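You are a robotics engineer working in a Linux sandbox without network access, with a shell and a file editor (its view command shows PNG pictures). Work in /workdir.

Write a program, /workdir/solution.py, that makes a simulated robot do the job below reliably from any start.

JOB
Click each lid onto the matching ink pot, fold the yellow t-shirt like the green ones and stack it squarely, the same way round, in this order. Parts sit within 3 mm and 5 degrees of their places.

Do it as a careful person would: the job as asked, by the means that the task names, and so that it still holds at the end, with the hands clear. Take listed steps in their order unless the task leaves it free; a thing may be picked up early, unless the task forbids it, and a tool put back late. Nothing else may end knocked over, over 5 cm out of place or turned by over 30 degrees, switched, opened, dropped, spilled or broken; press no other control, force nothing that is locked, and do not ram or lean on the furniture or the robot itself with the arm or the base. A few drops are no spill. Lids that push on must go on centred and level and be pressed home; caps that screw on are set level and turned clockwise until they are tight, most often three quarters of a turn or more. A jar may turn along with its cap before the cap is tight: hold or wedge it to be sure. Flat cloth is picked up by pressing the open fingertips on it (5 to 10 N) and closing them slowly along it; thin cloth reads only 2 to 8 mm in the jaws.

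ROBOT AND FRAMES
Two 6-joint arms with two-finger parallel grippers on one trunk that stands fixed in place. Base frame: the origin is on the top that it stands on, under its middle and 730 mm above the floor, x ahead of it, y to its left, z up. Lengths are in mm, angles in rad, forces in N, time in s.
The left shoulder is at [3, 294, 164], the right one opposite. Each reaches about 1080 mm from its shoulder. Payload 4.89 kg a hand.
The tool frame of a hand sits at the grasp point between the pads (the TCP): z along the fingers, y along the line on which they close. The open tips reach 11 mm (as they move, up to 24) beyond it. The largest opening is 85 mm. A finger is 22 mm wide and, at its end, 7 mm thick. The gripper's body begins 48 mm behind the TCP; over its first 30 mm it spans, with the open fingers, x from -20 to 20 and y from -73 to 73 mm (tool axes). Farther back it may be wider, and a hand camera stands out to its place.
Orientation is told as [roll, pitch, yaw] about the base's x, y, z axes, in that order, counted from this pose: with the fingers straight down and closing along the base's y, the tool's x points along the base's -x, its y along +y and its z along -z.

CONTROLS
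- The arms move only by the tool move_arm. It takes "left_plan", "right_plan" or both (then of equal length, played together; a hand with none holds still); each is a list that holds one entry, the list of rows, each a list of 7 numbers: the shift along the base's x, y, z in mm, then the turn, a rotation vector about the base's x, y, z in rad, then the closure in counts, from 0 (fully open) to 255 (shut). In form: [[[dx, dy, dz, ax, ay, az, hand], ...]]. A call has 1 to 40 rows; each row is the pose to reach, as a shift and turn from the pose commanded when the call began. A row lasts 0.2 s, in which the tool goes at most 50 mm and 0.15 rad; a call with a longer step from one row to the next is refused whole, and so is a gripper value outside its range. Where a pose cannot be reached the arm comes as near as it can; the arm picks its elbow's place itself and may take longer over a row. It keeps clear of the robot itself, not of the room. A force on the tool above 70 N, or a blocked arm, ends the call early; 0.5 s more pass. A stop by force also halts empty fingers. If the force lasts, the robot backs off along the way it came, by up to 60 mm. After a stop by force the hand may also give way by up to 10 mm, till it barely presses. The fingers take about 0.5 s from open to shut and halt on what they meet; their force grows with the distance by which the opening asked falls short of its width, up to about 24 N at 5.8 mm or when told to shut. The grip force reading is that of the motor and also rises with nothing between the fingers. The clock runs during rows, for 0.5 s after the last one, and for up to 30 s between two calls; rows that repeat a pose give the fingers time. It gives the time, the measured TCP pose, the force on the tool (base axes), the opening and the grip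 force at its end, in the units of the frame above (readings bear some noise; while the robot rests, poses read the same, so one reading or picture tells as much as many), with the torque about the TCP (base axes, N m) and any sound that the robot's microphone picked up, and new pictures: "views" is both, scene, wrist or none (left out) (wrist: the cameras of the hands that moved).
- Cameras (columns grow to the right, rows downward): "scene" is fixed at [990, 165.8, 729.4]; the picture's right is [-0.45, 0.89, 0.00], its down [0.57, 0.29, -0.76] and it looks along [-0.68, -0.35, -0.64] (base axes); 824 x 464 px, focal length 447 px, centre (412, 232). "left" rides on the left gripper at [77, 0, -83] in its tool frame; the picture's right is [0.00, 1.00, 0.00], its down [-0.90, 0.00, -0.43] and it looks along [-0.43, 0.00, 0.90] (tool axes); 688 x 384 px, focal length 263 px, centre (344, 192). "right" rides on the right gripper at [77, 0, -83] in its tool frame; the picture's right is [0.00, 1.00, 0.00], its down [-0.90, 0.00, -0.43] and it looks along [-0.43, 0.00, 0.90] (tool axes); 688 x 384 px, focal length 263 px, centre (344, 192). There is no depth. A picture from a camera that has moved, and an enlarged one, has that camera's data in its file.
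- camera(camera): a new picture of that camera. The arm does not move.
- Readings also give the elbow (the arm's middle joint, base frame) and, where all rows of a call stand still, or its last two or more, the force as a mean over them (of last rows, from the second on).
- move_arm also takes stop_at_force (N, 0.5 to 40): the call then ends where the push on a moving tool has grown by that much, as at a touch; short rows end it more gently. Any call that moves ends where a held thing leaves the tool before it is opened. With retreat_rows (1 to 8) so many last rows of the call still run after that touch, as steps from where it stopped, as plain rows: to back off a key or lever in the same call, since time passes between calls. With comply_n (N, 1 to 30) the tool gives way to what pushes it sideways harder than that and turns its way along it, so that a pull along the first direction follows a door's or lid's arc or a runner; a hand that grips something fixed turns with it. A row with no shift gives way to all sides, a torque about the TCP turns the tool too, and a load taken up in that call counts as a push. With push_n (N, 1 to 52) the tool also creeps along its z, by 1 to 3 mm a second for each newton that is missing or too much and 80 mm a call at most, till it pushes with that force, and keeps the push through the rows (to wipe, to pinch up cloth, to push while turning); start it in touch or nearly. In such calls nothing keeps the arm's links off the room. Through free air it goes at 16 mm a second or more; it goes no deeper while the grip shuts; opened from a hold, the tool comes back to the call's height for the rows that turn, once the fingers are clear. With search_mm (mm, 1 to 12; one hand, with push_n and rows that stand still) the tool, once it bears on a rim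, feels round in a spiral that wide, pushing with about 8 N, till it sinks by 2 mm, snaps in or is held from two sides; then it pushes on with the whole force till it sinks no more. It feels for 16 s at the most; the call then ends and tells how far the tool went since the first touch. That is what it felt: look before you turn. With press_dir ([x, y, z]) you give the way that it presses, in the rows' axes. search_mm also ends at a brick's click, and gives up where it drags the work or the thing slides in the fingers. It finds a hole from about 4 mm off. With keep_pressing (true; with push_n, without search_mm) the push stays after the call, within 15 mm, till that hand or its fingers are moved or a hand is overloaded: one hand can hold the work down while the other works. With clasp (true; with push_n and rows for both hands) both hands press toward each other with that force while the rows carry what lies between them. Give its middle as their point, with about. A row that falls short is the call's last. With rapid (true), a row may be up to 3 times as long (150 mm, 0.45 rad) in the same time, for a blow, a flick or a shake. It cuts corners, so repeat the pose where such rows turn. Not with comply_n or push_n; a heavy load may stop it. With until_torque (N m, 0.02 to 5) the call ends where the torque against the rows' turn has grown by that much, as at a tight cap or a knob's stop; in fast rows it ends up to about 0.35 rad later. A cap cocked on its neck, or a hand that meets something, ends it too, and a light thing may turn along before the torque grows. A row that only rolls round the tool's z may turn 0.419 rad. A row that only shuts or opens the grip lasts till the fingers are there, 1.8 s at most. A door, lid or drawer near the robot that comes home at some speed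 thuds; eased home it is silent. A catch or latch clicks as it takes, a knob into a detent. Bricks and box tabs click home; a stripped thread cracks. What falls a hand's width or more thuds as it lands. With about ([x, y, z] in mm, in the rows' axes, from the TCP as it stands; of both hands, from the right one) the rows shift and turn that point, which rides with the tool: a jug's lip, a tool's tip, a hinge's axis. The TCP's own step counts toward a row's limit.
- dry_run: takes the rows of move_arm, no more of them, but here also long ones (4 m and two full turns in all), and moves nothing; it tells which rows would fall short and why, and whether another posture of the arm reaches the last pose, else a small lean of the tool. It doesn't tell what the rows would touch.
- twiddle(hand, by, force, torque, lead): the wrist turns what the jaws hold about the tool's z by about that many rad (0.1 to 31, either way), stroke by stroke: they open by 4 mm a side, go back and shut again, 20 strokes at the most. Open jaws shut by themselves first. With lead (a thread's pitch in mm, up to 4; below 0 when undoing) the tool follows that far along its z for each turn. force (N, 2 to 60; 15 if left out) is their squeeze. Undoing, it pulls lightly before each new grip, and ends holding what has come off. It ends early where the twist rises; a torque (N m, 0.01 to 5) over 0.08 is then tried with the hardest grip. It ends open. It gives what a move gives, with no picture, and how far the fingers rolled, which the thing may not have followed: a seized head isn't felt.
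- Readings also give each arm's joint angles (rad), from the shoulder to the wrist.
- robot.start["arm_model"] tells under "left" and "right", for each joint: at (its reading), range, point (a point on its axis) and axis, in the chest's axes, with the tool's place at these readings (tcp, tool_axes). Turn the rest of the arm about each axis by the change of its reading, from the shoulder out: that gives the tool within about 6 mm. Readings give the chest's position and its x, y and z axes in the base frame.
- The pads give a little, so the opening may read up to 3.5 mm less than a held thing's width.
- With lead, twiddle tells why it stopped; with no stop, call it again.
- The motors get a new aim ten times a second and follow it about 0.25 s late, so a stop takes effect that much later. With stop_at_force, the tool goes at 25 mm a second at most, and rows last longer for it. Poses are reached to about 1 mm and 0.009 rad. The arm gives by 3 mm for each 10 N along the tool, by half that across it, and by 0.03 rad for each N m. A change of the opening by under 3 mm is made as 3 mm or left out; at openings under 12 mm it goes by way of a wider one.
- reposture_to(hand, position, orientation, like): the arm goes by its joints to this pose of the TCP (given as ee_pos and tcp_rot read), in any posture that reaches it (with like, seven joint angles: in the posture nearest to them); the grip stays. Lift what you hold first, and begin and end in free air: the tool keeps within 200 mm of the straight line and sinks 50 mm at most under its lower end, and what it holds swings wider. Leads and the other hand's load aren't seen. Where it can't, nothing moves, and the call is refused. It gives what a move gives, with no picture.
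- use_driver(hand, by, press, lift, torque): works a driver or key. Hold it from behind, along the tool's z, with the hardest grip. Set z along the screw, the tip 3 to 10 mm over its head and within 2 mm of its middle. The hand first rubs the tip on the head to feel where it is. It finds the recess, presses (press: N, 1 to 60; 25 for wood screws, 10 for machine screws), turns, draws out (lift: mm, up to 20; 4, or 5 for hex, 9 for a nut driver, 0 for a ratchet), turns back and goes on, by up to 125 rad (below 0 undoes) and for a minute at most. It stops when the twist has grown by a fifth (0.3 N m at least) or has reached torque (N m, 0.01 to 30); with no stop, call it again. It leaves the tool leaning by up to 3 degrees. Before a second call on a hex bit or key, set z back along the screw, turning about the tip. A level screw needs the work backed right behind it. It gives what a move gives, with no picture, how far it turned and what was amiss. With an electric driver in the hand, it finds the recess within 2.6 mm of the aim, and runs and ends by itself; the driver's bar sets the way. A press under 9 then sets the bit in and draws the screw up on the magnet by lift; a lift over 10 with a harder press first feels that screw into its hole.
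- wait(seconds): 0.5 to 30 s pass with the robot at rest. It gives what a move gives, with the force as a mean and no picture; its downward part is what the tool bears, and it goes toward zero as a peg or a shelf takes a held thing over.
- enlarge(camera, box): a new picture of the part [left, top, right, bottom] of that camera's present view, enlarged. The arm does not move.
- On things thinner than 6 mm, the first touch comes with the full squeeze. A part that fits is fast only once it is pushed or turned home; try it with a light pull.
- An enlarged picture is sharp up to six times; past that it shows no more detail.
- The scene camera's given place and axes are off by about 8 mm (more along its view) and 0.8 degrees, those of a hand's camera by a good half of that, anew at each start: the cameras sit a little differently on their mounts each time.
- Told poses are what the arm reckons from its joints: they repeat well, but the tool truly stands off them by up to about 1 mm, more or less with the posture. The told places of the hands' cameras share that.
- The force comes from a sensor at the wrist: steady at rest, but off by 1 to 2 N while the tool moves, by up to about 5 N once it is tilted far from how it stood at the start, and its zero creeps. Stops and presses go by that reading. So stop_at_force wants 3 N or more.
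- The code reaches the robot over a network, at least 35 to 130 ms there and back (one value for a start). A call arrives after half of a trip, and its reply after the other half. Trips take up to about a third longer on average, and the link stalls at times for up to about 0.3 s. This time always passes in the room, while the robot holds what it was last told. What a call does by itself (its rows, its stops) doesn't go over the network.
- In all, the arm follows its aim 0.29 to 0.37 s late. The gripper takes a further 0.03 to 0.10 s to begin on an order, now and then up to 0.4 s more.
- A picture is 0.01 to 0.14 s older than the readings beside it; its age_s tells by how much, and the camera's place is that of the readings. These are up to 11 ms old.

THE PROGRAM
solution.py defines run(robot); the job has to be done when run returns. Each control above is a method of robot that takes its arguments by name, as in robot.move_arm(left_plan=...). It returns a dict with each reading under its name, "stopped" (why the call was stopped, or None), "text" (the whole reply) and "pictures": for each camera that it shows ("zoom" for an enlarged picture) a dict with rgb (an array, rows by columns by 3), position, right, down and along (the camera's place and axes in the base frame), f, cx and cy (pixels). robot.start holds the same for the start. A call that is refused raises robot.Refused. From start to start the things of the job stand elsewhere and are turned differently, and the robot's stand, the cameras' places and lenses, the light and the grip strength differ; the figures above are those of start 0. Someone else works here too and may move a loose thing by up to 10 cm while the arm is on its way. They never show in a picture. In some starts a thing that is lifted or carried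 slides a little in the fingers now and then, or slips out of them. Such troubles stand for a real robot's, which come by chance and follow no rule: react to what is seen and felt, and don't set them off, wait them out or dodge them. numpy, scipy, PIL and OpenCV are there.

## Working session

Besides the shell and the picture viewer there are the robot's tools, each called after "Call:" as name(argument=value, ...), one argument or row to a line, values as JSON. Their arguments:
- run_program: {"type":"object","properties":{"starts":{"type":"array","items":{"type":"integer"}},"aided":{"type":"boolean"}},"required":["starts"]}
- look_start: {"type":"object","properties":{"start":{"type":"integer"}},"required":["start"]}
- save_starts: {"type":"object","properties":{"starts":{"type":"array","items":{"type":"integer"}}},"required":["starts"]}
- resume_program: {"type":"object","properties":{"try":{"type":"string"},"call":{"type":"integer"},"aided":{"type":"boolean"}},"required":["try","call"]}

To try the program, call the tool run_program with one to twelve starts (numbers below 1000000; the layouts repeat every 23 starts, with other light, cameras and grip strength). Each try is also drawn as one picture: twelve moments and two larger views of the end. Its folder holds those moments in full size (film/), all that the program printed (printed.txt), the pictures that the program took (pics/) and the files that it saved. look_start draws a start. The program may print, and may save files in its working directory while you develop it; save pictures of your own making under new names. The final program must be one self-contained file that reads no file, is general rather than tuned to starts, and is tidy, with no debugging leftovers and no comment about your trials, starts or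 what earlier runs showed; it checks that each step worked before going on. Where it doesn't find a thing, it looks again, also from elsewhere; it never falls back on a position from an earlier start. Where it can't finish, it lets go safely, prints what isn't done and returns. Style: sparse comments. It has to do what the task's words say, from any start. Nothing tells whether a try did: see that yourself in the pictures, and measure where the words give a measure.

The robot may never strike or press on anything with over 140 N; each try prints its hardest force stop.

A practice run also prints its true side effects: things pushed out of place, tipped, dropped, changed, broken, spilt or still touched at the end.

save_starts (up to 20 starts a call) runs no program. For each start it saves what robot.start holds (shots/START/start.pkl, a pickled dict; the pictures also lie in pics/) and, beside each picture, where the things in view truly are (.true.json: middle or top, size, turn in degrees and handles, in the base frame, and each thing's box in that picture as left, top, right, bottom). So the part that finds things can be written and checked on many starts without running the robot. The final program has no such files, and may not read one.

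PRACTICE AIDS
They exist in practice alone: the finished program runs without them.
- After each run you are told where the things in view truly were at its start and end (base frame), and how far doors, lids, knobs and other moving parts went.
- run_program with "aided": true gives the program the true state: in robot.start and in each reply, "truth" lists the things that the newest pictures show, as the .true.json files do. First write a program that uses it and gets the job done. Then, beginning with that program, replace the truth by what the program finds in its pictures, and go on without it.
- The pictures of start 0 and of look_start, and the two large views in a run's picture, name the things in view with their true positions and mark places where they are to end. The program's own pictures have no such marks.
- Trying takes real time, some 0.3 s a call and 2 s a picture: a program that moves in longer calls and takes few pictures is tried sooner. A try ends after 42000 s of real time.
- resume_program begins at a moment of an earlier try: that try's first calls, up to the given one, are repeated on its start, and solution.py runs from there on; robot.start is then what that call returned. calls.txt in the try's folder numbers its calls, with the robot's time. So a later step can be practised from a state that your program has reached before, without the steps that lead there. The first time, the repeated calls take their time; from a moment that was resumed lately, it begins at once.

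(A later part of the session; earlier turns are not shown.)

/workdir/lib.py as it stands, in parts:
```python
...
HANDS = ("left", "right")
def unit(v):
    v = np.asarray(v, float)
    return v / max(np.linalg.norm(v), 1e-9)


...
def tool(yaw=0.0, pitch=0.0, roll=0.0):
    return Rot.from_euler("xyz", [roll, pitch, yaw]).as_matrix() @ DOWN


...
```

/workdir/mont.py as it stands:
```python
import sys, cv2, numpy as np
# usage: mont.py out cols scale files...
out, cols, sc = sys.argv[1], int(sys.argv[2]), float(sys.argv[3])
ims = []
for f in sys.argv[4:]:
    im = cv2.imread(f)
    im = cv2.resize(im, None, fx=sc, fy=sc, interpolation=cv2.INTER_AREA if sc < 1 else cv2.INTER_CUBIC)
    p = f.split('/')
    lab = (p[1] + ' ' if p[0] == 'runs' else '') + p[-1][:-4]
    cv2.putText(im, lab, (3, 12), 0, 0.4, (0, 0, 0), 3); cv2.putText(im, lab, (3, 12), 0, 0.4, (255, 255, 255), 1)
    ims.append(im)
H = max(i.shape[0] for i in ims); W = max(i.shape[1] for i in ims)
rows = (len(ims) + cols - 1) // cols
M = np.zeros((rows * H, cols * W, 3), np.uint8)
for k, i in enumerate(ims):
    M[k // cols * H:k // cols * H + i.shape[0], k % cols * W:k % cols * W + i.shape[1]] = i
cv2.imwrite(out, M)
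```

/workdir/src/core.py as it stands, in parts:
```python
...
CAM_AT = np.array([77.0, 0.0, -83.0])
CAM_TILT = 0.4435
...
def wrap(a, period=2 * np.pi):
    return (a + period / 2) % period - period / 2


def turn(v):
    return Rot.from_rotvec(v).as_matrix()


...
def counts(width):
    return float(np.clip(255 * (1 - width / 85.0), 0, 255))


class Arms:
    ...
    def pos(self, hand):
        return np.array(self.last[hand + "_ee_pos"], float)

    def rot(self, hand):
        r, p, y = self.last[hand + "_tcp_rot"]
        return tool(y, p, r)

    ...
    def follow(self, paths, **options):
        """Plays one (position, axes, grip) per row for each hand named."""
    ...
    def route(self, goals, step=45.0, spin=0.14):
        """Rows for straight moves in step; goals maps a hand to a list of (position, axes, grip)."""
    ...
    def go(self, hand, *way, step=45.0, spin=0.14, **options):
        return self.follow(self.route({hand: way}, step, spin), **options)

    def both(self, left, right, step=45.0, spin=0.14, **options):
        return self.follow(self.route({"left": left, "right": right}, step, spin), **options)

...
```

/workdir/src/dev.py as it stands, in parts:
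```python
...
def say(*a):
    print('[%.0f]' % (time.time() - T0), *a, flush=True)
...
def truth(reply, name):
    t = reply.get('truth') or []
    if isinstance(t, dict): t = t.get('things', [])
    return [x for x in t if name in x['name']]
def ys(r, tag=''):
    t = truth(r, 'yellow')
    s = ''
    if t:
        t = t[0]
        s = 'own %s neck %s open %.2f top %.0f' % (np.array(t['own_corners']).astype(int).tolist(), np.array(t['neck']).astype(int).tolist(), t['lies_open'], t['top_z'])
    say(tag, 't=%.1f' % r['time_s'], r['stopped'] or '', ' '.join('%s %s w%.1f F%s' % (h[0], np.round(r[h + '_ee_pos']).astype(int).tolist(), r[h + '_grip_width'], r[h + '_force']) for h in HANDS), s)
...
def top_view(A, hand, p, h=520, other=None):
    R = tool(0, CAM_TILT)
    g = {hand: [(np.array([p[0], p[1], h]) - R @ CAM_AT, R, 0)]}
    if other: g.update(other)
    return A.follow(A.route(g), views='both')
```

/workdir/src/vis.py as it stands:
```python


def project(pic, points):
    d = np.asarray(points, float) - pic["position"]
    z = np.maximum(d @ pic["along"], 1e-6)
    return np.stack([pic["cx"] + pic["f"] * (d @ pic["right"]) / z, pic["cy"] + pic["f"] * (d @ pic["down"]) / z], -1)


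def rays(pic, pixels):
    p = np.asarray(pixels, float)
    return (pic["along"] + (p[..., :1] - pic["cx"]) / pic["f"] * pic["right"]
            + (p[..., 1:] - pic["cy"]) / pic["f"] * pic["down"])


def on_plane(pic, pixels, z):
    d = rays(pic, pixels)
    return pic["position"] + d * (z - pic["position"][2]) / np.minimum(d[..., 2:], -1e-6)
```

Call:
run_program(
  starts=[2,4,1],
  aided=true,
)

```text
start 2: the program ran to its end; ended at 32 s after 10 calls; force stops 0; side effects: fern tee is still touched; picture: runs/005_start2/film.png
truly, at the start (base frame, mm): ink pot strip middle [571.0, 111.0, 21.0], turned 107.0 degrees; green pot lid middle [486.0, 173.0, 11.0], turned 107.0 degrees; blue pot lid middle [697.0, 220.0, 11.0], turned -17.0 degrees; red pot lid middle [426.0, 154.0, 11.0], turned 107.0 degrees; purple pot lid middle [607.0, 210.0, 11.0], turned 107.0 degrees; black pot lid middle [547.0, 191.0, 11.0], turned 107.0 degrees; yellow t-shirt middle [323.0, -590.0, 33.0], its own corners (two of the hem, then the upper outer ends) [[276.0, -573.0, 1.0], [342.0, -577.0, 1.0], [409.0, -574.0, 1.0], [258.0, -628.0, 1.0]], the middle of its top edge [367.0, -587.0, 39.0], 18% lying open; inking mat middle [559.0, 151.0, 3.0], turned 107.0 degrees; folded green t-shirt middle [611.0, -579.0, 31.0], turned 93.0 degrees; folded green t-shirt middle [612.0, -584.0, 10.0], turned 90.0 degrees
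truly, at the end (base frame, mm): ink pot strip middle [571.0, 111.0, 21.0], turned 107.0 degrees; green pot lid middle [486.0, 173.0, 11.0], turned 107.0 degrees; blue pot lid middle [697.0, 220.0, 11.0], turned -17.0 degrees; red pot lid middle [426.0, 154.0, 11.0], turned 107.0 degrees; purple pot lid middle [607.0, 210.0, 11.0], turned 107.0 degrees; black pot lid middle [547.0, 191.0, 11.0], turned 107.0 degrees; yellow t-shirt middle [498.0, -102.0, 208.0], its own corners (two of the hem, then the upper outer ends) [[447.0, -88.0, 206.0], [511.0, -101.0, 489.0], [537.0, -148.0, 146.0], [486.0, -64.0, 1.0]], the middle of its top edge [522.0, -149.0, 53.0], 13% lying open
[11] over t=3.0  l [450, 350, 350] w85.1 F[0.2, -0.7, 0.5] r [323, -590, 61] w50.4 F[-0.6, -0.4, 0.3] own [[276, -574, 1], [341, -576, 1], [410, -574, 1], [258, -628, 1]] neck [369, -585, 32] open 0.19 top 77
[53] shut t=5.3  l [450, 350, 350] w85.1 F[0.4, -0.3, 0.6] r [323, -590, 61] w4.8 F[-0.1, -0.3, 0.5] own [[276, -574, 1], [345, -567, 1], [411, -573, 1], [258, -628, 1]] neck [367, -584, 30] open 0.19 top 75
[154] laid t=14.5  l [450, 350, 350] w85.1 F[0.5, -0.2, 0.1] r [511, -400, 149] w85.1 F[-0.6, -0.3, -0.6] own [[459, -103, 4], [519, -97, 11], [528, -224, 22], [532, -218, 1]] neck [573, -314, 33] open 0.28 top 71
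[157] view t=16.7  l [450, 350, 350] w85.1 F[0.5, -0.3, 0.1] r [595, -250, 413] w85.1 F[-1.0, 2.4, 1.3] own [[459, -103, 4], [519, -97, 11], [528, -224, 22], [532, -218, 1]] neck [573, -314, 33] open 0.28 top 71
[210] pinch t=25.8  l [518, -112, 25] w2.9 F[-1.3, -1.3, 8.2] r [511, -499, 399] w85.1 F[0.0, 0.3, -0.4] own [[459, -102, 2], [518, -112, 11], [531, -222, 21], [532, -218, 1]] neck [574, -313, 32] open 0.28 top 71
[248] up t=28.8  l [510, -100, 504] w2.9 F[0.4, -0.1, -0.4] r [511, -499, 399] w85.1 F[0.4, 0.3, -0.1] own [[431, -80, 210], [510, -99, 489], [539, -141, 146], [482, -29, 1]] neck [511, -144, 52] open 0.14 top 499
[256] laid t=29.8  l [511, -103, 503] w2.9 F[0.2, -0.1, -0.1] r [511, -499, 399] w85.1 F[0.2, 0.3, -0.4] own [[447, -84, 206], [510, -102, 489], [540, -137, 145], [486, -64, 1]] neck [523, -141, 52] open 0.13 top 499
[272] view t=31.8  l [511, -102, 503] w2.9 F[0.2, 0.1, -0.7] r [595, -250, 412] w85.1 F[-0.2, 2.6, -0.3] own [[447, -89, 206], [511, -101, 489], [537, -148, 146], [486, -64, 1]] neck [522, -149, 53] open 0.13 top 498

start 4: the program ran to its end; ended at 37 s after 10 calls; force stops 0; side effects: fern tee is still touched; picture: runs/005_start4/film.png
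truly, at the start (base frame, mm): ink pot strip middle [607.0, 89.0, 21.0], turned 90.0 degrees; green pot lid middle [546.0, 150.0, 11.0], turned 177.0 degrees; blue pot lid middle [763.0, 192.0, 10.0], turned -157.0 degrees; red pot lid middle [488.0, 190.0, 11.0], turned 165.0 degrees; purple pot lid middle [662.0, 162.0, 11.0], turned -152.0 degrees; black pot lid middle [606.0, 173.0, 11.0], turned 90.0 degrees; yellow t-shirt middle [362.0, -603.0, 33.0], its own corners (two of the hem, then the upper outer ends) [[317.0, -581.0, 1.0], [382.0, -592.0, 1.0], [449.0, -597.0, 1.0], [293.0, -633.0, 1.0]], the middle of its top edge [406.0, -605.0, 39.0], 18% lying open; inking mat middle [607.0, 131.0, 3.0], turned 90.0 degrees; folded green t-shirt middle [671.0, -627.0, 31.0], turned 94.0 degrees; folded green t-shirt middle [670.0, -633.0, 10.0], turned 91.0 degrees
truly, at the end (base frame, mm): ink pot strip middle [607.0, 89.0, 21.0], turned 90.0 degrees; green pot lid middle [546.0, 150.0, 11.0], turned 177.0 degrees; blue pot lid middle [763.0, 192.0, 10.0], turned -157.0 degrees; red pot lid middle [488.0, 190.0, 11.0], turned 165.0 degrees; purple pot lid middle [662.0, 162.0, 11.0], turned -152.0 degrees; black pot lid middle [606.0, 173.0, 11.0], turned 90.0 degrees; yellow t-shirt middle [581.0, -118.0, 236.0], its own corners (two of the hem, then the upper outer ends) [[575.0, -63.0, 348.0], [595.0, -48.0, 347.0], [641.0, -125.0, 84.0], [639.0, -43.0, 96.0]], the middle of its top edge [557.0, -209.0, 71.0], 11% lying open
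[12] over t=3.1  l [450, 350, 350] w85.3 F[0.2, -0.5, -0.3] r [362, -602, 61] w50.5 F[-0.2, 0.2, 0.3] own [[317, -581, 1], [382, -591, 1], [451, -597, 1], [293, -633, 1]] neck [410, -603, 31] open 0.19 top 74
[52] shut t=5.5  l [450, 350, 350] w85.3 F[0.1, -0.5, -0.1] r [362, -602, 61] w4.3 F[0.4, 0.3, 1.4] own [[317, -581, 1], [381, -586, 1], [452, -597, 1], [293, -633, 1]] neck [412, -605, 28] open 0.19 top 70
[160] laid t=14.6  l [450, 350, 350] w85.3 F[-0.4, 0.1, -0.1] r [571, -400, 149] w85.3 F[0.1, -0.4, -0.6] own [[516, -145, 1], [559, -158, 2], [625, -250, 7], [573, -216, 1]] neck [646, -332, 29] open 0.25 top 62
[169] view t=16.7  l [450, 350, 350] w85.3 F[-0.3, -0.2, 0.1] r [655, -250, 412] w85.3 F[0.6, 0.1, -0.6] own [[516, -145, 1], [559, -158, 2], [625, -250, 7], [573, -216, 1]] neck [646, -332, 29] open 0.25 top 63
[342] pinch t=30.7  l [522, -159, 32] w5.5 F[-0.7, 0.0, 7.4] r [571, -500, 400] w85.3 F[1.2, -0.3, -0.2] own [[517, -150, 1], [562, -156, 1], [626, -249, 7], [573, -215, 1]] neck [643, -332, 29] open 0.24 top 63
[391] up t=33.7  l [558, -113, 458] w5.2 F[-0.1, 0.1, -0.6] r [571, -500, 400] w85.3 F[0.9, 0.1, -0.4] own [[576, -64, 346], [596, -50, 345], [649, -143, 88], [647, -64, 94]] neck [565, -230, 77] open 0.13 top 449
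[401] laid t=34.7  l [558, -115, 458] w5.2 F[0.1, 0.4, -0.4] r [571, -500, 400] w85.3 F[1.0, 0.0, -0.4] own [[574, -65, 347], [594, -50, 346], [644, -131, 85], [641, -51, 95]] neck [565, -221, 73] open 0.12 top 448
[420] view t=36.7  l [558, -115, 457] w5.2 F[-0.1, 0.1, -0.5] r [655, -250, 412] w85.3 F[1.0, 0.1, -0.1] own [[575, -62, 348], [595, -48, 347], [640, -124, 84], [639, -43, 96]] neck [557, -207, 70] open 0.12 top 449

start 1: the program ran to its end; ended at 32 s after 10 calls; force stops 0; side effects: fern tee is still touched; picture: runs/005_start1/film.png
truly, at the start (base frame, mm): ink pot strip middle [530.0, 91.0, 21.0], turned 93.0 degrees; green pot lid middle [462.0, 211.0, 10.0], turned -52.0 degrees; blue pot lid middle [652.0, 180.0, 11.0], turned 93.0 degrees; red pot lid middle [373.0, 165.0, 11.0], turned -83.0 degrees; purple pot lid middle [589.0, 178.0, 11.0], turned 93.0 degrees; black pot lid middle [531.0, 165.0, 11.0], turned 26.0 degrees; yellow t-shirt middle [280.0, -581.0, 33.0], its own corners (two of the hem, then the upper outer ends) [[230.0, -579.0, 1.0], [294.0, -563.0, 1.0], [357.0, -540.0, 1.0], [229.0, -636.0, 1.0]], the middle of its top edge [321.0, -566.0, 40.0], 19% lying open; inking mat middle [528.0, 133.0, 3.0], turned 93.0 degrees; folded green t-shirt middle [564.0, -623.0, 31.0], turned 83.0 degrees; folded green t-shirt middle [566.0, -620.0, 10.0], turned 81.0 degrees
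truly, at the end (base frame, mm): ink pot strip middle [530.0, 91.0, 21.0], turned 93.0 degrees; green pot lid middle [462.0, 211.0, 10.0], turned -52.0 degrees; blue pot lid middle [652.0, 180.0, 11.0], turned 93.0 degrees; red pot lid middle [373.0, 165.0, 11.0], turned -83.0 degrees; purple pot lid middle [589.0, 178.0, 11.0], turned 93.0 degrees; black pot lid middle [531.0, 165.0, 11.0], turned 26.0 degrees; yellow t-shirt middle [458.0, -100.0, 246.0], its own corners (two of the hem, then the upper outer ends) [[408.0, -134.0, 249.0], [464.0, -101.0, 511.0], [483.0, -153.0, 181.0], [441.0, -51.0, 30.0]], the middle of its top edge [496.0, -107.0, 86.0], 14% lying open
[14] over t=3.4  l [450, 350, 350] w85.0 F[-0.4, -0.5, 0.1] r [280, -581, 61] w50.4 F[-0.1, 0.1, 0.2] own [[230, -579, 1], [293, -562, 2], [358, -540, 1], [229, -636, 1]] neck [322, -561, 31] open 0.19 top 80
[47] shut t=5.7  l [450, 350, 350] w85.0 F[-0.3, -0.6, -0.1] r [280, -581, 60] w3.1 F[-0.2, 0.3, 0.4] own [[230, -579, 1], [289, -556, 1], [360, -538, 1], [229, -636, 1]] neck [323, -556, 28] open 0.19 top 72
[145] laid t=14.8  l [450, 350, 350] w85.0 F[-0.1, -0.4, 0.0] r [464, -400, 150] w84.7 F[-0.4, 0.0, -0.5] own [[431, -132, 2], [466, -90, 9], [439, -217, 39], [491, -212, 1]] neck [510, -312, 44] open 0.27 top 67
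[154] view t=17.1  l [450, 350, 350] w85.0 F[-0.2, -0.7, 0.0] r [548, -250, 412] w84.7 F[-0.8, -0.3, -0.6] own [[431, -132, 2], [466, -90, 9], [439, -217, 39], [491, -212, 1]] neck [510, -312, 44] open 0.27 top 67
[198] pinch t=25.6  l [466, -106, 26] w3.5 F[-0.4, -0.7, 8.4] r [464, -500, 401] w84.7 F[0.0, 0.5, -0.8] own [[432, -131, 1], [468, -105, 4], [443, -208, 40], [492, -210, 1]] neck [509, -308, 45] open 0.27 top 66
[246] up t=29.0  l [463, -98, 534] w3.5 F[-0.3, -0.2, -0.3] r [464, -500, 400] w84.7 F[0.1, 0.6, -0.6] own [[413, -143, 251], [465, -98, 512], [491, -156, 183], [440, -80, 29]] neck [494, -110, 88] open 0.14 top 528
[256] laid t=29.9  l [462, -101, 533] w3.5 F[0.1, 0.1, -0.4] r [464, -500, 400] w84.7 F[0.0, 0.5, -0.6] own [[413, -144, 250], [464, -101, 511], [486, -155, 182], [430, -65, 28]] neck [494, -107, 86] open 0.14 top 526
[279] view t=31.9  l [462, -101, 533] w3.5 F[0.0, 0.1, -0.3] r [548, -250, 412] w84.7 F[-0.5, -0.4, -0.6] own [[408, -134, 249], [464, -101, 511], [483, -153, 181], [441, -51, 30]] neck [496, -107, 86] open 0.14 top 526
```

```bash
cd /workdir; ls runs/005_start2/pics/*.png; cat runs/005_start2/calls.txt; python3 mont.py tmp/a.png 3 0.75 runs/005_start{2,4,1}/pics/004_right.png runs/005_start{2,4,1}/pics/008_scene.png runs/005_start{2,4,1}/pics/008_left.png
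```

```text
runs/005_start2/pics/000_left.png
runs/005_start2/pics/000_right.png
runs/005_start2/pics/000_scene.png
runs/005_start2/pics/006_right.png
runs/005_start2/pics/006_scene.png
runs/005_start2/pics/011_left.png
runs/005_start2/pics/011_scene.png
runs/005_start2/pics/013_right.png
runs/005_start2/pics/013_scene.png
1 3.0 s move_arm
2 5.3 s move_arm
3 14.5 s move_arm
4 16.7 s move_arm
5 18.7 s move_arm
6 22.3 s move_arm
7 25.8 s move_arm
8 28.8 s move_arm
9 29.8 s move_arm
10 31.8 s move_arm[ WARN:0@0.007] global loadsave.cpp:275 findDecoder imread_('runs/005_start2/pics/004_right.png'): can't open/read file: check file path/integrity
Traceback (most recent call last):
  File "/workdir/mont.py", line 7, in <module>
    im = cv2.resize(im, None, fx=sc, fy=sc, interpolation=cv2.INTER_AREA if sc < 1 else cv2.INTER_CUBIC)
cv2.error: OpenCV(4.12.0) /io/opencv/modules/imgproc/src/resize.cpp:4208: error: (-215:Assertion failed) !ssize.empty() in function 'resize'
```

View /workdir/tmp/a.png

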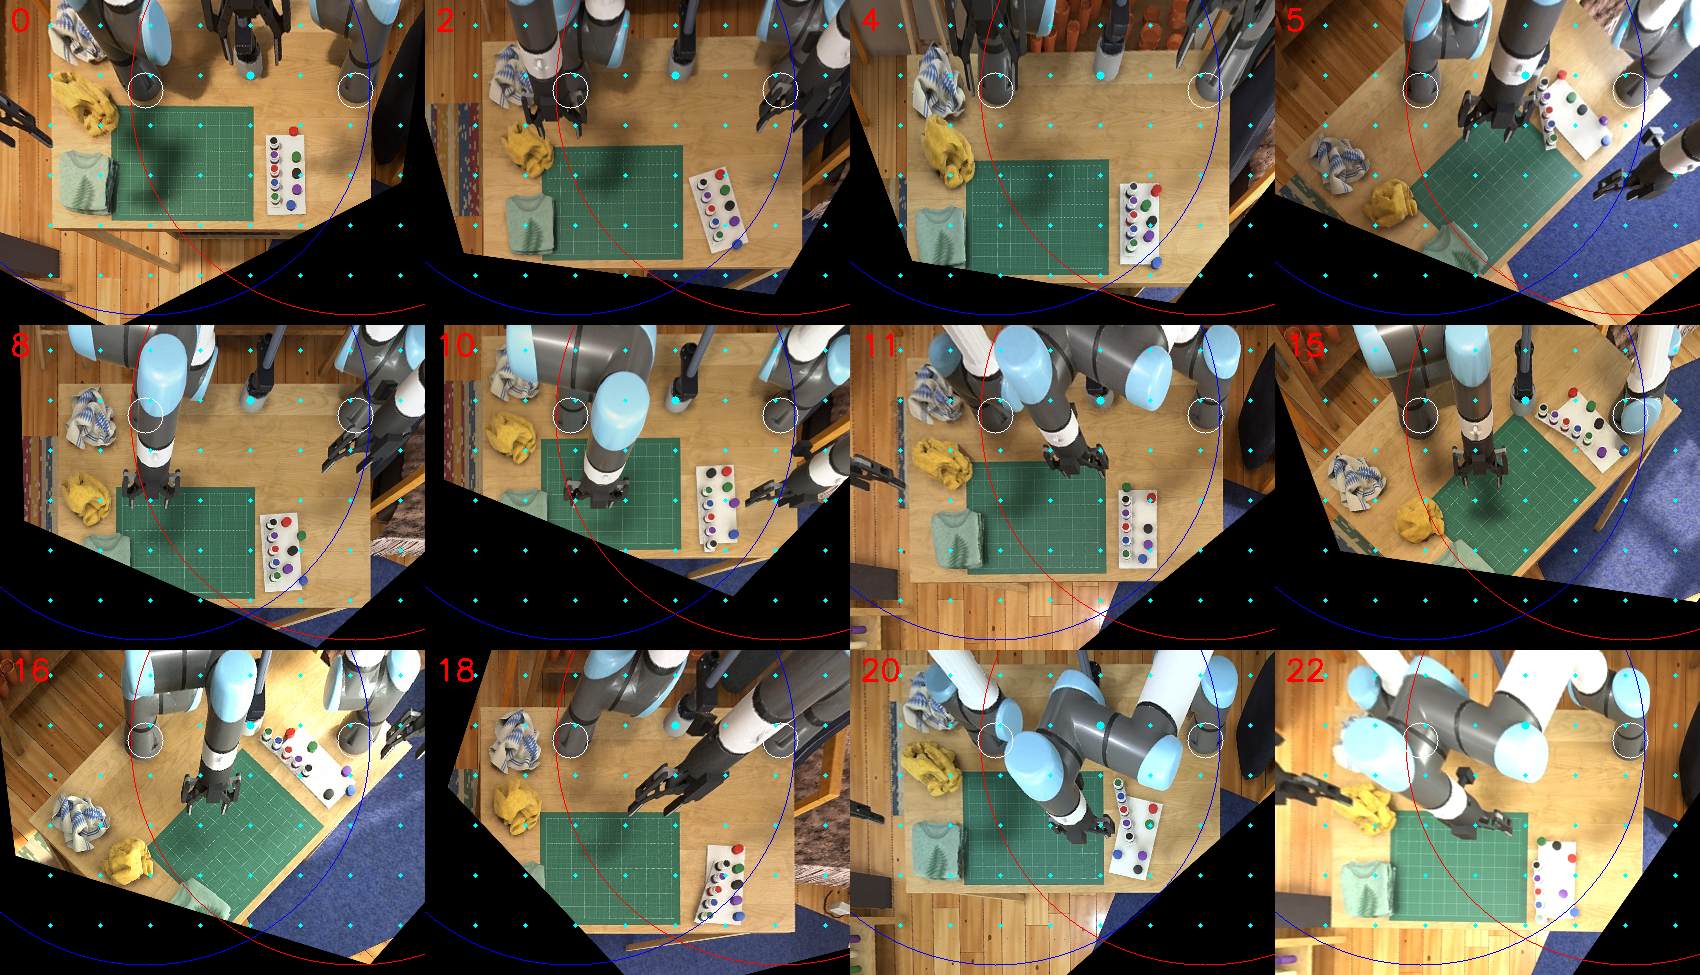

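```bash
cd /workdir; sed -i 's/^ims = \[\]/import os\nif os.path.exists(out): os.remove(out)\nims = []/; s/^for f in sys.argv\[4:\]:/for f in [f for f in sys.argv[4:] if os.path.exists(f)]:/' mont.py; python3 mont.py tmp/a.png 3 0.7 runs/005_start{2,4,1}/pics/006_right.png runs/005_start{2,4,1}/pics/011_scene.png
```

```text
(no output)
```

View /workdir/tmp/a.png

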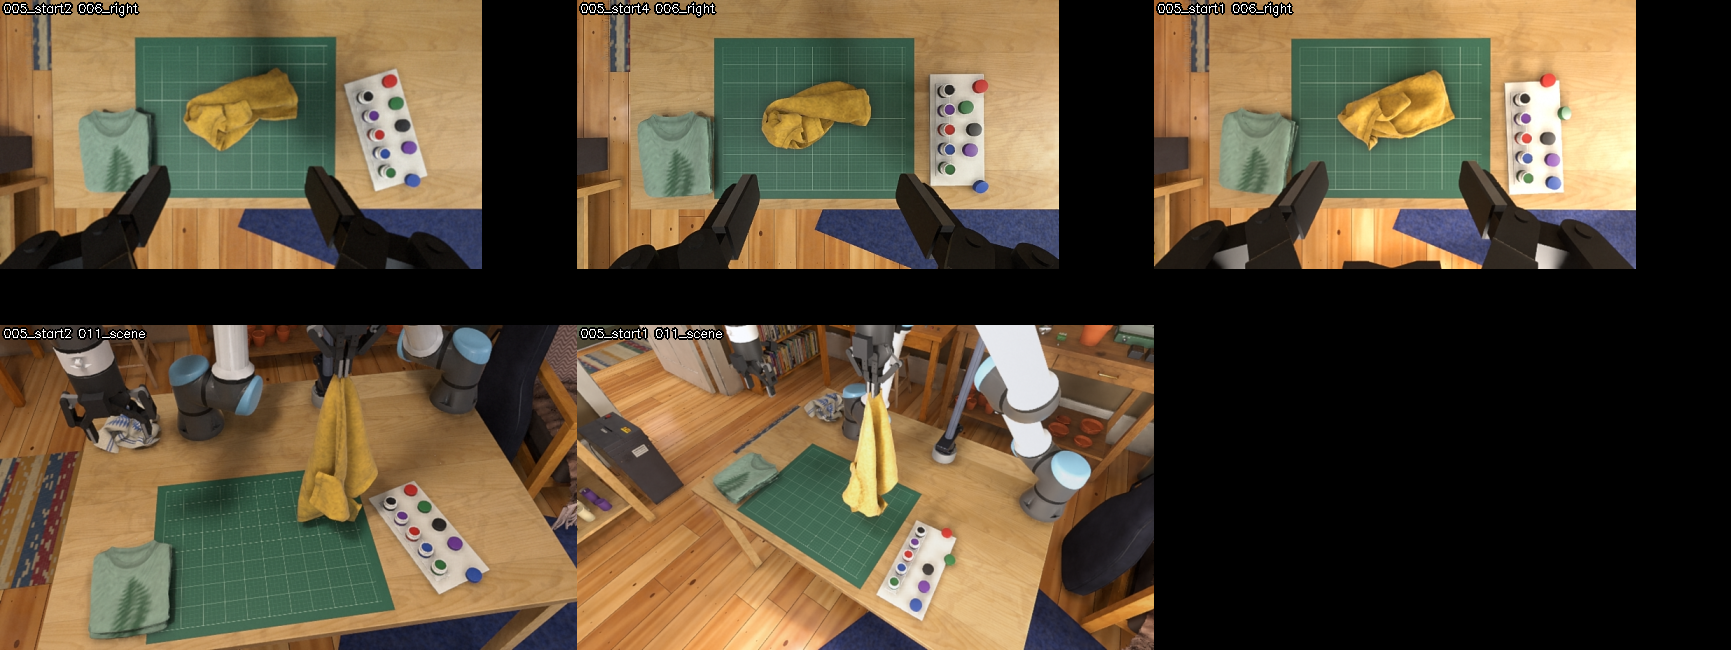

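```bash
cd /workdir; cat > src/kin.py <<'E'


UPPER, FORE, OFFSET, WRIST, FLANGE = 425.0, 392.2, 134.0, 100.0, 242.0
BASES = {"left": np.array([60.0, 420.0, 164.0]), "right": np.array([60.0, -420.0, 164.0])}
Z = np.array([0.0, 0.0, 1.0])


def posture(hand, p, r):
    """Joint angles and link ends for a tool pose, or None where it is out of reach."""
    side = 1.0 if hand == "right" else -1.0
    centre = p - FLANGE * r[:, 2]
    w = centre - BASES[hand]
    far = np.hypot(w[0], w[1])
    if far < OFFSET + 5:
        return None
    heading = np.arctan2(w[1], w[0]) - side * np.arcsin(OFFSET / far)
    out = np.array([np.cos(heading), np.sin(heading), 0.0])
    across = np.cross(Z, out)
    link = unit(np.cross(r[:, 2], across))
    u, v = w @ out - WRIST * (link @ out), w[2] - WRIST * link[2]
    bend = (u * u + v * v - UPPER ** 2 - FORE ** 2) / (2 * UPPER * FORE)
    if abs(bend) > 1:
        return None
    elbow = np.arccos(bend)
    shoulder = np.arctan2(u, v) - np.arctan2(FORE * np.sin(elbow), UPPER + FORE * np.cos(elbow))
    pitch = np.arctan2(link @ out, link[2])
    swing = np.arccos(np.clip(side * (r[:, 2] @ across), -1, 1))
    roll = np.arctan2(link @ r[:, 1], -link @ r[:, 0])
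    knee = BASES[hand] + UPPER * (np.sin(shoulder) * out + np.cos(shoulder) * Z)
    return {"q": np.array([side * heading, shoulder, elbow, shoulder + elbow - pitch + np.pi / 2, swing, -side * roll]),
            "out": out, "inward": side * across, "elbow": knee, "wrist": BASES[hand] + u * out + v * Z,
            "centre": centre, "link": link}
E
cat src/core.py src/vis.py src/kin.py > lib.py; python3 - <<'E'
from lib import *
import pickle
np.set_printoptions(precision=3,suppress=True)
for s in (0,5,15):
  d=pickle.load(open(f'shots/{s}/start.pkl','rb'))
  for h in HANDS:
    r,p,y=d[h+'_tcp_rot']; P=posture(h,np.array(d[h+'_ee_pos']),tool(y,p,r)); print(h,d[h+'_tcp_rot'],P['q'],d[h+'_joint angles'],P['elbow'],d[h+'_elbow'])
print(posture('left',np.array([634.8, 141.2, 172.8]),tool(-.005,.444,-.006))['q'],[0.204, 0.616, 0.0, 1.152, 1.333, 1.48, 0.182])
print(posture('right',np.array([386.8, -589.9, 225.1]),tool(-.002,.439,.005))['q'],[-0.672, -0.065, 0.0, 1.916, 1.497, 1.834, -0.621])
E
```

```text
left [0.0, 0.0, 0.0] [ 0.425  0.035  1.502  1.537  1.571 -0.425] [0.424, 0.035, 0.0, 1.501, 1.536, 1.571, 0.424] [ 73.363 413.951 588.747] [71.0, 407.0, 588.9]
right [-0.002, -0.002, 0.0] [-0.362  0.002  1.725  1.73   1.572  0.362] [-0.361, 0.003, 0.0, 1.724, 1.728, 1.571, -0.361] [  60.964 -420.365  588.999] [64.0, -413.9, 589.1]
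left [0.0, 0.0, 0.0] [ 0.299  0.378  1.265  1.643  1.571 -0.299] [0.298, 0.377, 0.0, 1.265, 1.644, 1.571, 0.298] [209.832 373.794 559.019] [208.1, 367.1, 558.8]
right [0.0, 0.002, -0.002] [ 0.04   0.002  1.51   1.51   1.571 -0.042] [0.04, 0.003, 0.0, 1.508, 1.51, 1.571, 0.042] [  60.828 -419.967  588.999] [61.0, -413.1, 589.0]
left [0.002, -0.002, 0.0] [-1.339 -0.358  1.895  1.54   1.569  1.339] [-1.339, -0.356, 0.0, 1.894, 1.539, 1.571, -1.34] [ 25.825 275.147 562.089] [32.8, 274.1, 562.0]
right [0.0, 0.0, 0.0] [ 0.275  0.126  1.629  1.755  1.571 -0.275] [0.276, 0.126, 0.0, 1.628, 1.754, 1.571, 0.276] [ 111.299 -405.537  585.645] [110.0, -399.0, 585.8]
[ 0.205  0.617  1.152  1.334  1.48  -0.181] [0.204, 0.616, 0.0, 1.152, 1.333, 1.48, 0.182]
[-0.673 -0.065  1.918  1.497  1.834  0.623] [-0.672, -0.065, 0.0, 1.916, 1.497, 1.834, -0.621]
```

```bash
cd /workdir; sed -i 's/swing, -side \* roll\]/swing, side * roll]/' src/kin.py; cat >> src/kin.py <<'E'


def reachable(hand, p, r, bend=0.3):
    pose = posture(hand, np.asarray(p, float), r)
    if pose is None:
        return False
    q = pose["q"]
    return bend < q[2] < 2.7 and 0.35 < q[4] < 2.8 and abs(q[5]) < 2.95 and -1.0 < q[3] < 4.6


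def lean(r, toward, angle):
    """The tool tipped so that its fingers point more toward a level direction."""
    return turn(unit(np.cross([toward[0], toward[1], 0.0], Z)) * angle) @ r


def within_reach(hand, p, r):
    outward = np.asarray(p, float) - BASES[hand]
    for angle in np.arange(0, 1.3, 0.05):
        if reachable(hand, p, lean(r, outward, angle), 0.4):
            break
    return lean(r, outward, angle)
E
cat > src/e4.py <<'E'

def run(robot):
    A = Arms(robot)
    r = robot.start; ys(r, 'start')
    say(r['text'])
    oc = np.array(truth(r, 'yellow')[0]['own_corners'])
    H = np.array([420, -120, 520.])
    d = oc[0] - A.pos('left')
    yaw = wrap(-np.pi / 2 - np.arctan2(d[1], d[0]))
    say('yaw', yaw)
    Rr = lean(tool(np.pi / 2), [0, 1], 0.8)
    r = A.both([(H, within_reach('left', H, tool(yaw)))], [([420, -400, 330], Rr, counts(60))], views='both'); ys(r, 'turned')
    r = robot.wait(seconds=1); r = robot.camera(camera='right'); 
    oc = np.array(truth(r, 'yellow')[0]['own_corners']); say(oc)
    p = oc[0] + Rr[:, 2] * 8
    r = A.go('right', (p - Rr[:, 2] * 60,), (p,), step=30, views='both'); ys(r, 'at')
    r = A.go('right', (None, None, 255)); ys(r, 'shut')
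    Rl = lean(tool(yaw), [0, -1], 0.5)
    r = A.both([([420, -120, 500], Rl)], [([420, -400, 500], Rr)], views='scene'); ys(r, 'spread')
    r = A.both([([690, -120, 500], lean(Rl, [1, 0], 0.5)), ([690, -120, 440],), ([280, -120, 35], Rl)], [([690, -400, 500],), ([690, -400, 440],), ([280, -400, 35],)], views='scene'); ys(r, 'laid')
    r = A.both([(None, None, counts(40)), ([280, -50, 150],), ([400, 200, 350], tool(0))], [(None, None, counts(40)), ([280, -470, 150],), ([400, -400, 350], tool(0))])
    r = top_view(A, 'right', [540, -260], 560); ys(r, 'view')
    robot.enlarge(camera='right', box=[174, 30, 514, 290])
E
cat src/core.py src/vis.py src/kin.py src/dev.py src/e4.py > solution.py
```

```text
(no output)
```

Call:
resume_program(
  try="005_start2",
  call=8,
  aided=true,
)

```text
start 2: the program ran to its end; ended at 53 s after 10 calls; force stops 0; side effects: none; picture: runs/006_start2/film.png
truly, at the start (base frame, mm): ink pot strip middle [571.0, 111.0, 21.0], turned 107.0 degrees; green pot lid middle [486.0, 173.0, 11.0], turned 107.0 degrees; blue pot lid middle [697.0, 220.0, 11.0], turned -17.0 degrees; red pot lid middle [426.0, 154.0, 11.0], turned 107.0 degrees; purple pot lid middle [607.0, 210.0, 11.0], turned 107.0 degrees; black pot lid middle [547.0, 191.0, 11.0], turned 107.0 degrees; yellow t-shirt middle [323.0, -590.0, 33.0], its own corners (two of the hem, then the upper outer ends) [[276.0, -573.0, 1.0], [342.0, -577.0, 1.0], [409.0, -574.0, 1.0], [258.0, -628.0, 1.0]], the middle of its top edge [367.0, -587.0, 39.0], 18% lying open; inking mat middle [559.0, 151.0, 3.0], turned 107.0 degrees; folded green t-shirt middle [611.0, -579.0, 31.0], turned 93.0 degrees; folded green t-shirt middle [612.0, -584.0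, 10.0], turned 90.0 degrees
truly, at the end (base frame, mm): ink pot strip middle [571.0, 111.0, 21.0], turned 107.0 degrees; green pot lid middle [486.0, 173.0, 11.0], turned 107.0 degrees; blue pot lid middle [697.0, 220.0, 11.0], turned -17.0 degrees; red pot lid middle [426.0, 154.0, 11.0], turned 107.0 degrees; purple pot lid middle [607.0, 210.0, 11.0], turned 107.0 degrees; black pot lid middle [547.0, 191.0, 11.0], turned 107.0 degrees; yellow t-shirt middle [461.0, -280.0, 7.0], its own corners (two of the hem, then the upper outer ends) [[230.0, -384.0, 40.0], [258.0, -122.0, 11.0], [606.0, -83.0, 7.0], [484.0, -397.0, 1.0]], the middle of its top edge [663.0, -312.0, 4.0], 78% lying open; inking mat middle [559.0, 151.0, 3.0], turned 107.0 degrees
, 504] w2.9 F[0.4, -0.1, -0.4] r [510, -499, 399] w85.1 F[0.4, 0.3, -0.1] own [[431, -80, 210], [510, -99, 489], [539, -141, 146], [482, -29, 1]] neck [511, -144, 52] open 0.14 top 499
[246] time_s: 28.8
left_ee_pos: [510.5, -100.2, 503.5]
left_tcp_rot: [0.0, -0.005, -0.002]
left_force: [0.4, -0.1, -0.4]
left_wrist_torque: [-0.01, 0.04, 0.01]
left_grip_width: 2.9
left_grip_force: 33.7
left_joint angles: [0.661, 0.77, 0.0, 0.021, 0.794, 1.574, 0.66]
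left_elbow: [289.0, 232.9, 469.0]
left hand out of reach, approached as far as the arm can: row 11 (row 11: joint 3 at its end (1 is at the shoulder); short by 5.0 mm and 0.0 rad)
right_ee_pos: [510.5, -499.4, 399.2]
right_tcp_rot: [-0.002, 0.006, 0.002]
right_force: [0.4, 0.3, -0.1]
right_wrist_torque: [-0.04, 0.07, 0.01]
right_grip_width: 85.1
right_grip_force: 0.0
right_joint angles: [-0.469, -0.115, 0.0, 1.543, 1.422, 1.576, -0.469]
right_elbow: [19.8, -391.9, 586.1]
left joints allow a turn about the tool's z of: [3.665, -2.269]
chest position: [-0.3, 0.0, 164.3]
chest axes: [[1.0, 0.0, 0.0], [0.0, 1.0, 0.0], [0.0, 0.0, 1.0]]
[246] yaw 1.819618850351624
[274] turned t=32.4  l [421, -120, 519] w2.9 F[0.4, 0.3, -0.8] r [420, -401, 330] w60.0 F[2.9, 0.4, -1.9] own [[432, -186, 223], [421, -122, 505], [446, -79, 162], [391, -164, 9]] neck [447, -90, 69] open 0.13 top 515
[284] [[ 428. -186.  223.]
 [ 421. -122.  505.]
 [ 456.  -84.  162.]
 [ 391. -158.    9.]]
[303] at t=36.7  l [420, -120, 519] w2.9 F[0.6, 0.2, -0.5] r [428, -180, 218] w60.0 F[2.7, 0.4, -1.8] own [[421, -182, 217], [421, -122, 505], [455, -79, 162], [397, -153, 8]] neck [458, -87, 70] open 0.12 top 515
[320] shut t=39.1  l [421, -120, 519] w2.9 F[0.3, 0.2, -0.9] r [428, -180, 218] w2.1 F[2.5, 0.4, -1.7] own [[428, -170, 215], [421, -122, 505], [459, -80, 163], [379, -134, 8]] neck [465, -90, 69] open 0.12 top 515
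[341] spread t=41.5  l [420, -120, 501] w2.9 F[0.5, -0.1, -0.8] r [420, -401, 499] w1.5 F[2.4, 0.7, -3.0] own [[420, -391, 497], [419, -128, 489], [455, -124, 145], [362, -373, 184]] neck [440, -307, 92] open 0.17 top 520
[386] laid t=46.7  l [280, -120, 35] w2.9 F[0.8, 0.3, -0.4] r [280, -400, 36] w1.5 F[3.5, 0.6, -1.5] own [[280, -390, 33], [279, -129, 23], [606, -83, 7], [484, -397, 1]] neck [662, -312, 5] open 0.75 top 55
[404] view t=53.2  l [400, 200, 350] w40.9 F[0.2, -0.2, -0.1] r [573, -260, 452] w84.7 F[-0.5, 2.8, 0.6] own [[230, -384, 40], [258, -122, 11], [606, -83, 7], [484, -397, 1]] neck [663, -312, 4] open 0.78 top 40
```

```bash
cd /workdir; ls runs/006_start2/pics/*.png | xargs -n1 basename | tr '\n' ' '; P=runs/006_start2/pics; python3 mont.py tmp/a.png 2 0.9 $(ls $P/*_right.png | tail -3 | head -2) $(ls $P/*_scene.png | tail -3 | head -2) $P/*zoom.png $(ls $P/*_scene.png | tail -1)
```

```text
012_left.png 012_scene.png 013_left.png 013_right.png 013_scene.png 015_right.png 016_right.png 016_scene.png 018_scene.png 019_scene.png 021_right.png 021_scene.png 022_zoom.png 
```

View /workdir/tmp/a.png

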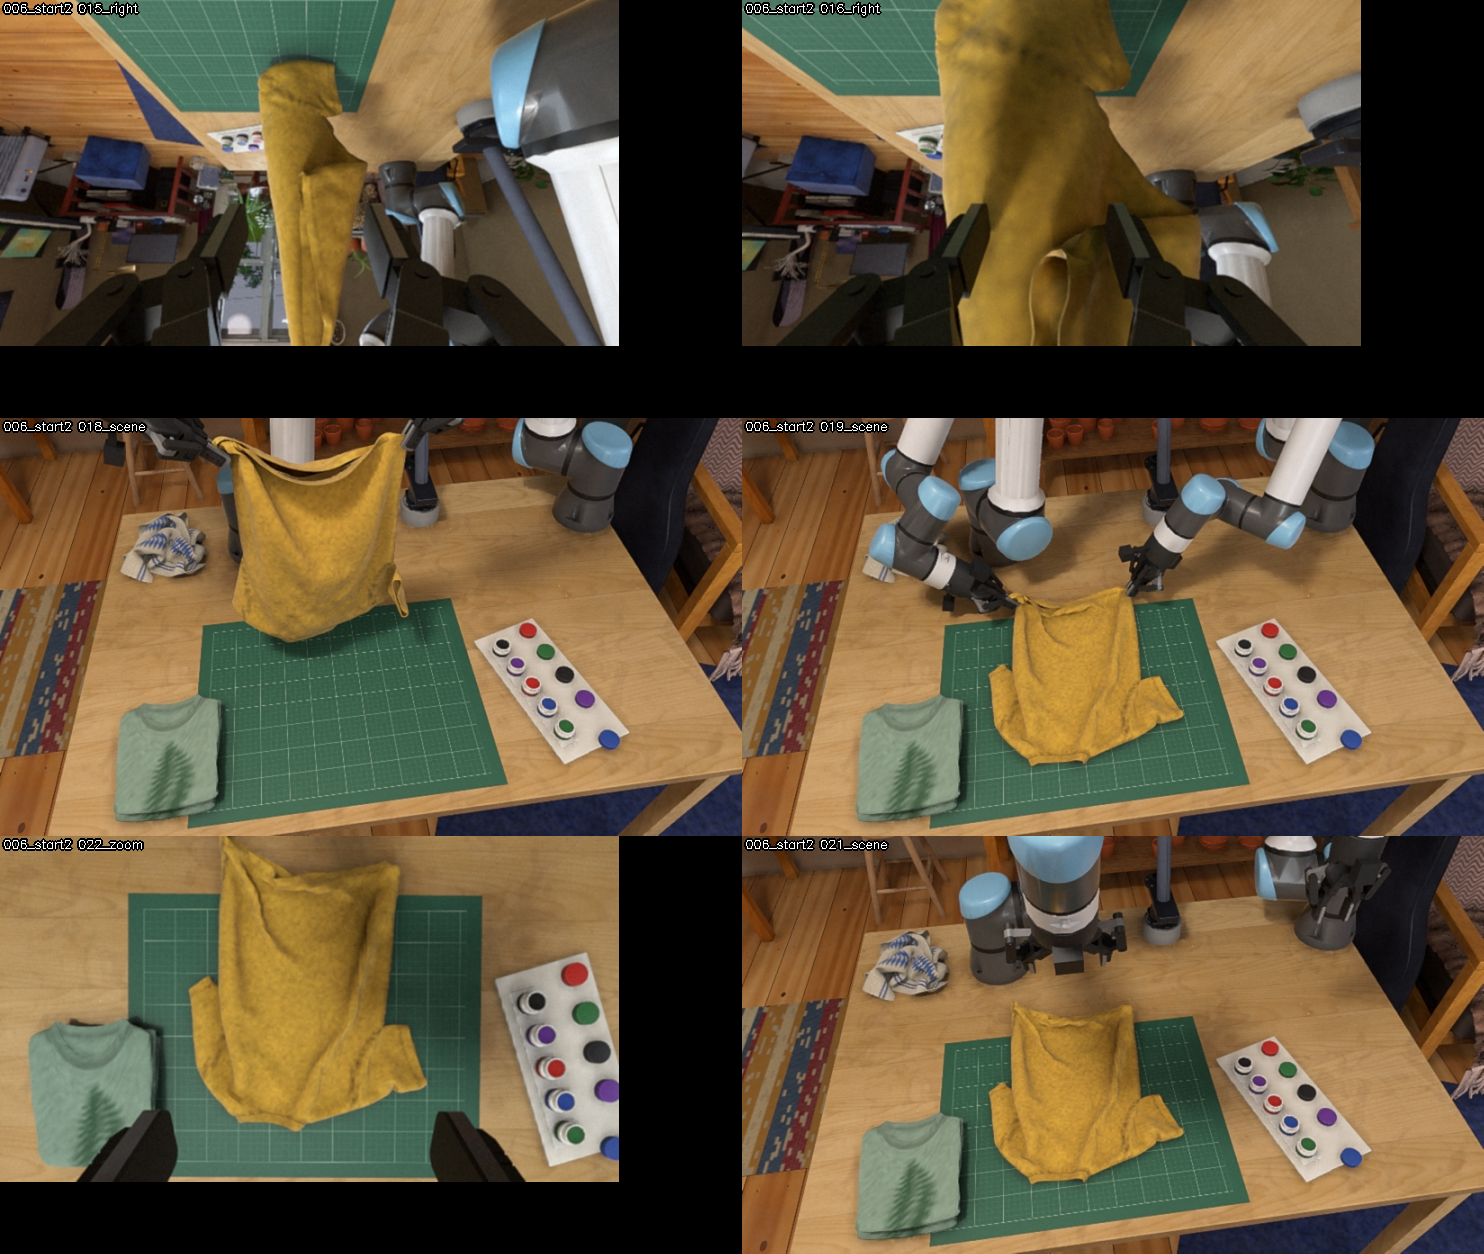

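```bash
cd /workdir; cat > src/dev.py <<'E'

import time, pickle, os
T0 = time.time()
LOG = open('log.txt', 'w')
def say(*a):
    print('[%.0f]' % (time.time() - T0), *a, file=LOG, flush=True)
def keep(name, pic, extra=None):
    pickle.dump((pic, extra), open(name + '.pkl', 'wb'))
def snap(name, r, cam):
    cv2.imwrite(name + '.png', r['pictures'][cam]['rgb'][..., ::-1])
def truth(reply, name):
    t = reply.get('truth') or []
    if isinstance(t, dict): t = t.get('things', [])
    return [x for x in t if name in x['name']]
def ys(r, tag=''):
    t = truth(r, 'yellow')
    s = ''
    if t:
        t = t[0]
        s = 'own %s neck %s open %.2f top %.0f' % (np.array(t['own_corners']).astype(int).tolist(), np.array(t['neck']).astype(int).tolist(), t['lies_open'], t['top_z'])
    odd = [l for l in r['text'].split('\n') if 'reach' in l or 'short' in l or 'sound' in l or 'clear' in l]
    say(tag, 't=%.1f' % r['time_s'], r['stopped'] or '', *odd, ' '.join('%s %s w%.1f F%s' % (h[0], np.round(r[h + '_ee_pos']).astype(int).tolist(), r[h + '_grip_width'], r[h + '_force']) for h in HANDS), s.replace(', ', ','))
def start_no():
    return int(os.getcwd().split('start')[-1].split('_')[0])
def pinch(A, spots, width=40, push=7):
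    """spots: hand -> (xy of the fingertips, R)"""
    def at(p, R, z):
        return np.array([p[0], p[1], z + 11 * abs(R[2, 0])]) - R[:, 2] * 22
    A.follow(A.route({h: [(at(p, R, 70), R, counts(width)), (at(p, R, 6), R)] for h, (p, R) in spots.items()}))
    g0 = counts(width)
    paths = {h: [(A.pos(h), A.rot(h), g) for g in [g0] * 3 + list(np.linspace(g0, 255, 5)[1:])] for h in spots}
    return A.follow(paths, push_n=push)
def top_view(A, hand, p, h=520, other=None):
    R = tool(0, CAM_TILT)
    g = {hand: [(np.array([p[0], p[1], h]) - R @ CAM_AT, R, 0)]}
    if other: g.update(other)
    return A.follow(A.route(g), views='both')
def shot(A, name, p, h=560, other=None):
    r = top_view(A, 'right', [p[0] + 60, p[1]], h, other); ys(r, name)
    z = A.robot.enlarge(camera='right', box=[174, 40, 514, 280]); snap(name, z, 'zoom'); keep(name, z['pictures']['zoom'], truth(r, 'yellow'))
    return r
def own(r):
    t = truth(r, 'yellow')[0]
    return np.array(t['own_corners']), np.array(t['neck'])
E
cat > src/e5.py <<'E'

def run(robot):
    A = Arms(robot)
    r = robot.start; ys(r, 'start')
    oc, neck = own(r)
    RL = lean(tool(np.pi / 2), [0, -1], 0.0); RR = tool(np.pi / 2)
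    r = pinch(A, {'left': (oc[2][:2] + [-15, -12], RL), 'right': (np.array([490, -440]), tool(np.pi/2))}); ys(r, 'pinch')
    RL2 = lean(RL, [0, -1], 0.4); RR2 = lean(RR, [0, 1], 0.4)
    r = A.both([([520, -70, 250], RL2), ([400, -50, 440],)], [([480, -440, 250], RR2), ([400, -470, 440],)], views='scene'); ys(r, 'up'); snap('s1', r, 'scene')
    r = A.both([([400, -35, 440],)], [([400, -485, 440],)], views='scene'); ys(r, 'wide'); snap('s2', r, 'scene')
    r = A.both([([260, -35, 420],), ([260, -35, 340],), ([620, -35, 35],)], [([260, -485, 420],), ([260, -485, 340],), ([620, -485, 35],)], views='scene'); ys(r, 'laid'); snap('s3', r, 'scene')
    r = A.both([(None, None, counts(35)), (None, None, counts(35)), ([620, -20, 120],), ([450, 200, 350], tool(0))], [(None, None, counts(35)), (None, None, counts(35)), ([620, -500, 120],), ([550, -400, 350], tool(0))])
    shot(A, 'v1', [480, -260])
E
cat src/core.py src/vis.py src/kin.py src/dev.py src/e5.py > solution.py; tail -3 runs/006_start2/calls.txt
```

```text
16 51.3 s move_arm
17 53.2 s move_arm
18 53.3 s enlarge
```

Call:
resume_program(
  try="006_start2",
  call=17,
  aided=true,
)

```text
start 2: the program ran to its end; ended at 75 s after 8 calls; force stops 0; side effects: none; picture: runs/007_start2/film.png
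truly, at the start (base frame, mm): ink pot strip middle [571.0, 111.0, 21.0], turned 107.0 degrees; green pot lid middle [486.0, 173.0, 11.0], turned 107.0 degrees; blue pot lid middle [697.0, 220.0, 11.0], turned -17.0 degrees; red pot lid middle [426.0, 154.0, 11.0], turned 107.0 degrees; purple pot lid middle [607.0, 210.0, 11.0], turned 107.0 degrees; black pot lid middle [547.0, 191.0, 11.0], turned 107.0 degrees; yellow t-shirt middle [323.0, -590.0, 33.0], its own corners (two of the hem, then the upper outer ends) [[276.0, -573.0, 1.0], [342.0, -577.0, 1.0], [409.0, -574.0, 1.0], [258.0, -628.0, 1.0]], the middle of its top edge [367.0, -587.0, 39.0], 18% lying open; inking mat middle [559.0, 151.0, 3.0], turned 107.0 degrees; folded green t-shirt middle [611.0, -579.0, 31.0], turned 93.0 degrees; folded green t-shirt middle [612.0, -584.0, 10.0], turned 90.0 degrees
truly, at the end (base frame, mm): ink pot strip middle [571.0, 111.0, 21.0], turned 107.0 degrees; green pot lid middle [486.0, 173.0, 11.0], turned 107.0 degrees; blue pot lid middle [697.0, 220.0, 11.0], turned -17.0 degrees; red pot lid middle [426.0, 154.0, 11.0], turned 107.0 degrees; purple pot lid middle [607.0, 210.0, 11.0], turned 107.0 degrees; black pot lid middle [547.0, 191.0, 11.0], turned 107.0 degrees; yellow t-shirt middle [526.0, -277.0, 7.0], its own corners (two of the hem, then the upper outer ends) [[324.0, -448.0, 7.0], [314.0, -131.0, 8.0], [635.0, -36.0, 4.0], [603.0, -442.0, 10.0]], the middle of its top edge [562.0, -267.0, 3.0], 74% lying open; inking mat middle [559.0, 151.0, 3.0], turned 107.0 degrees
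```

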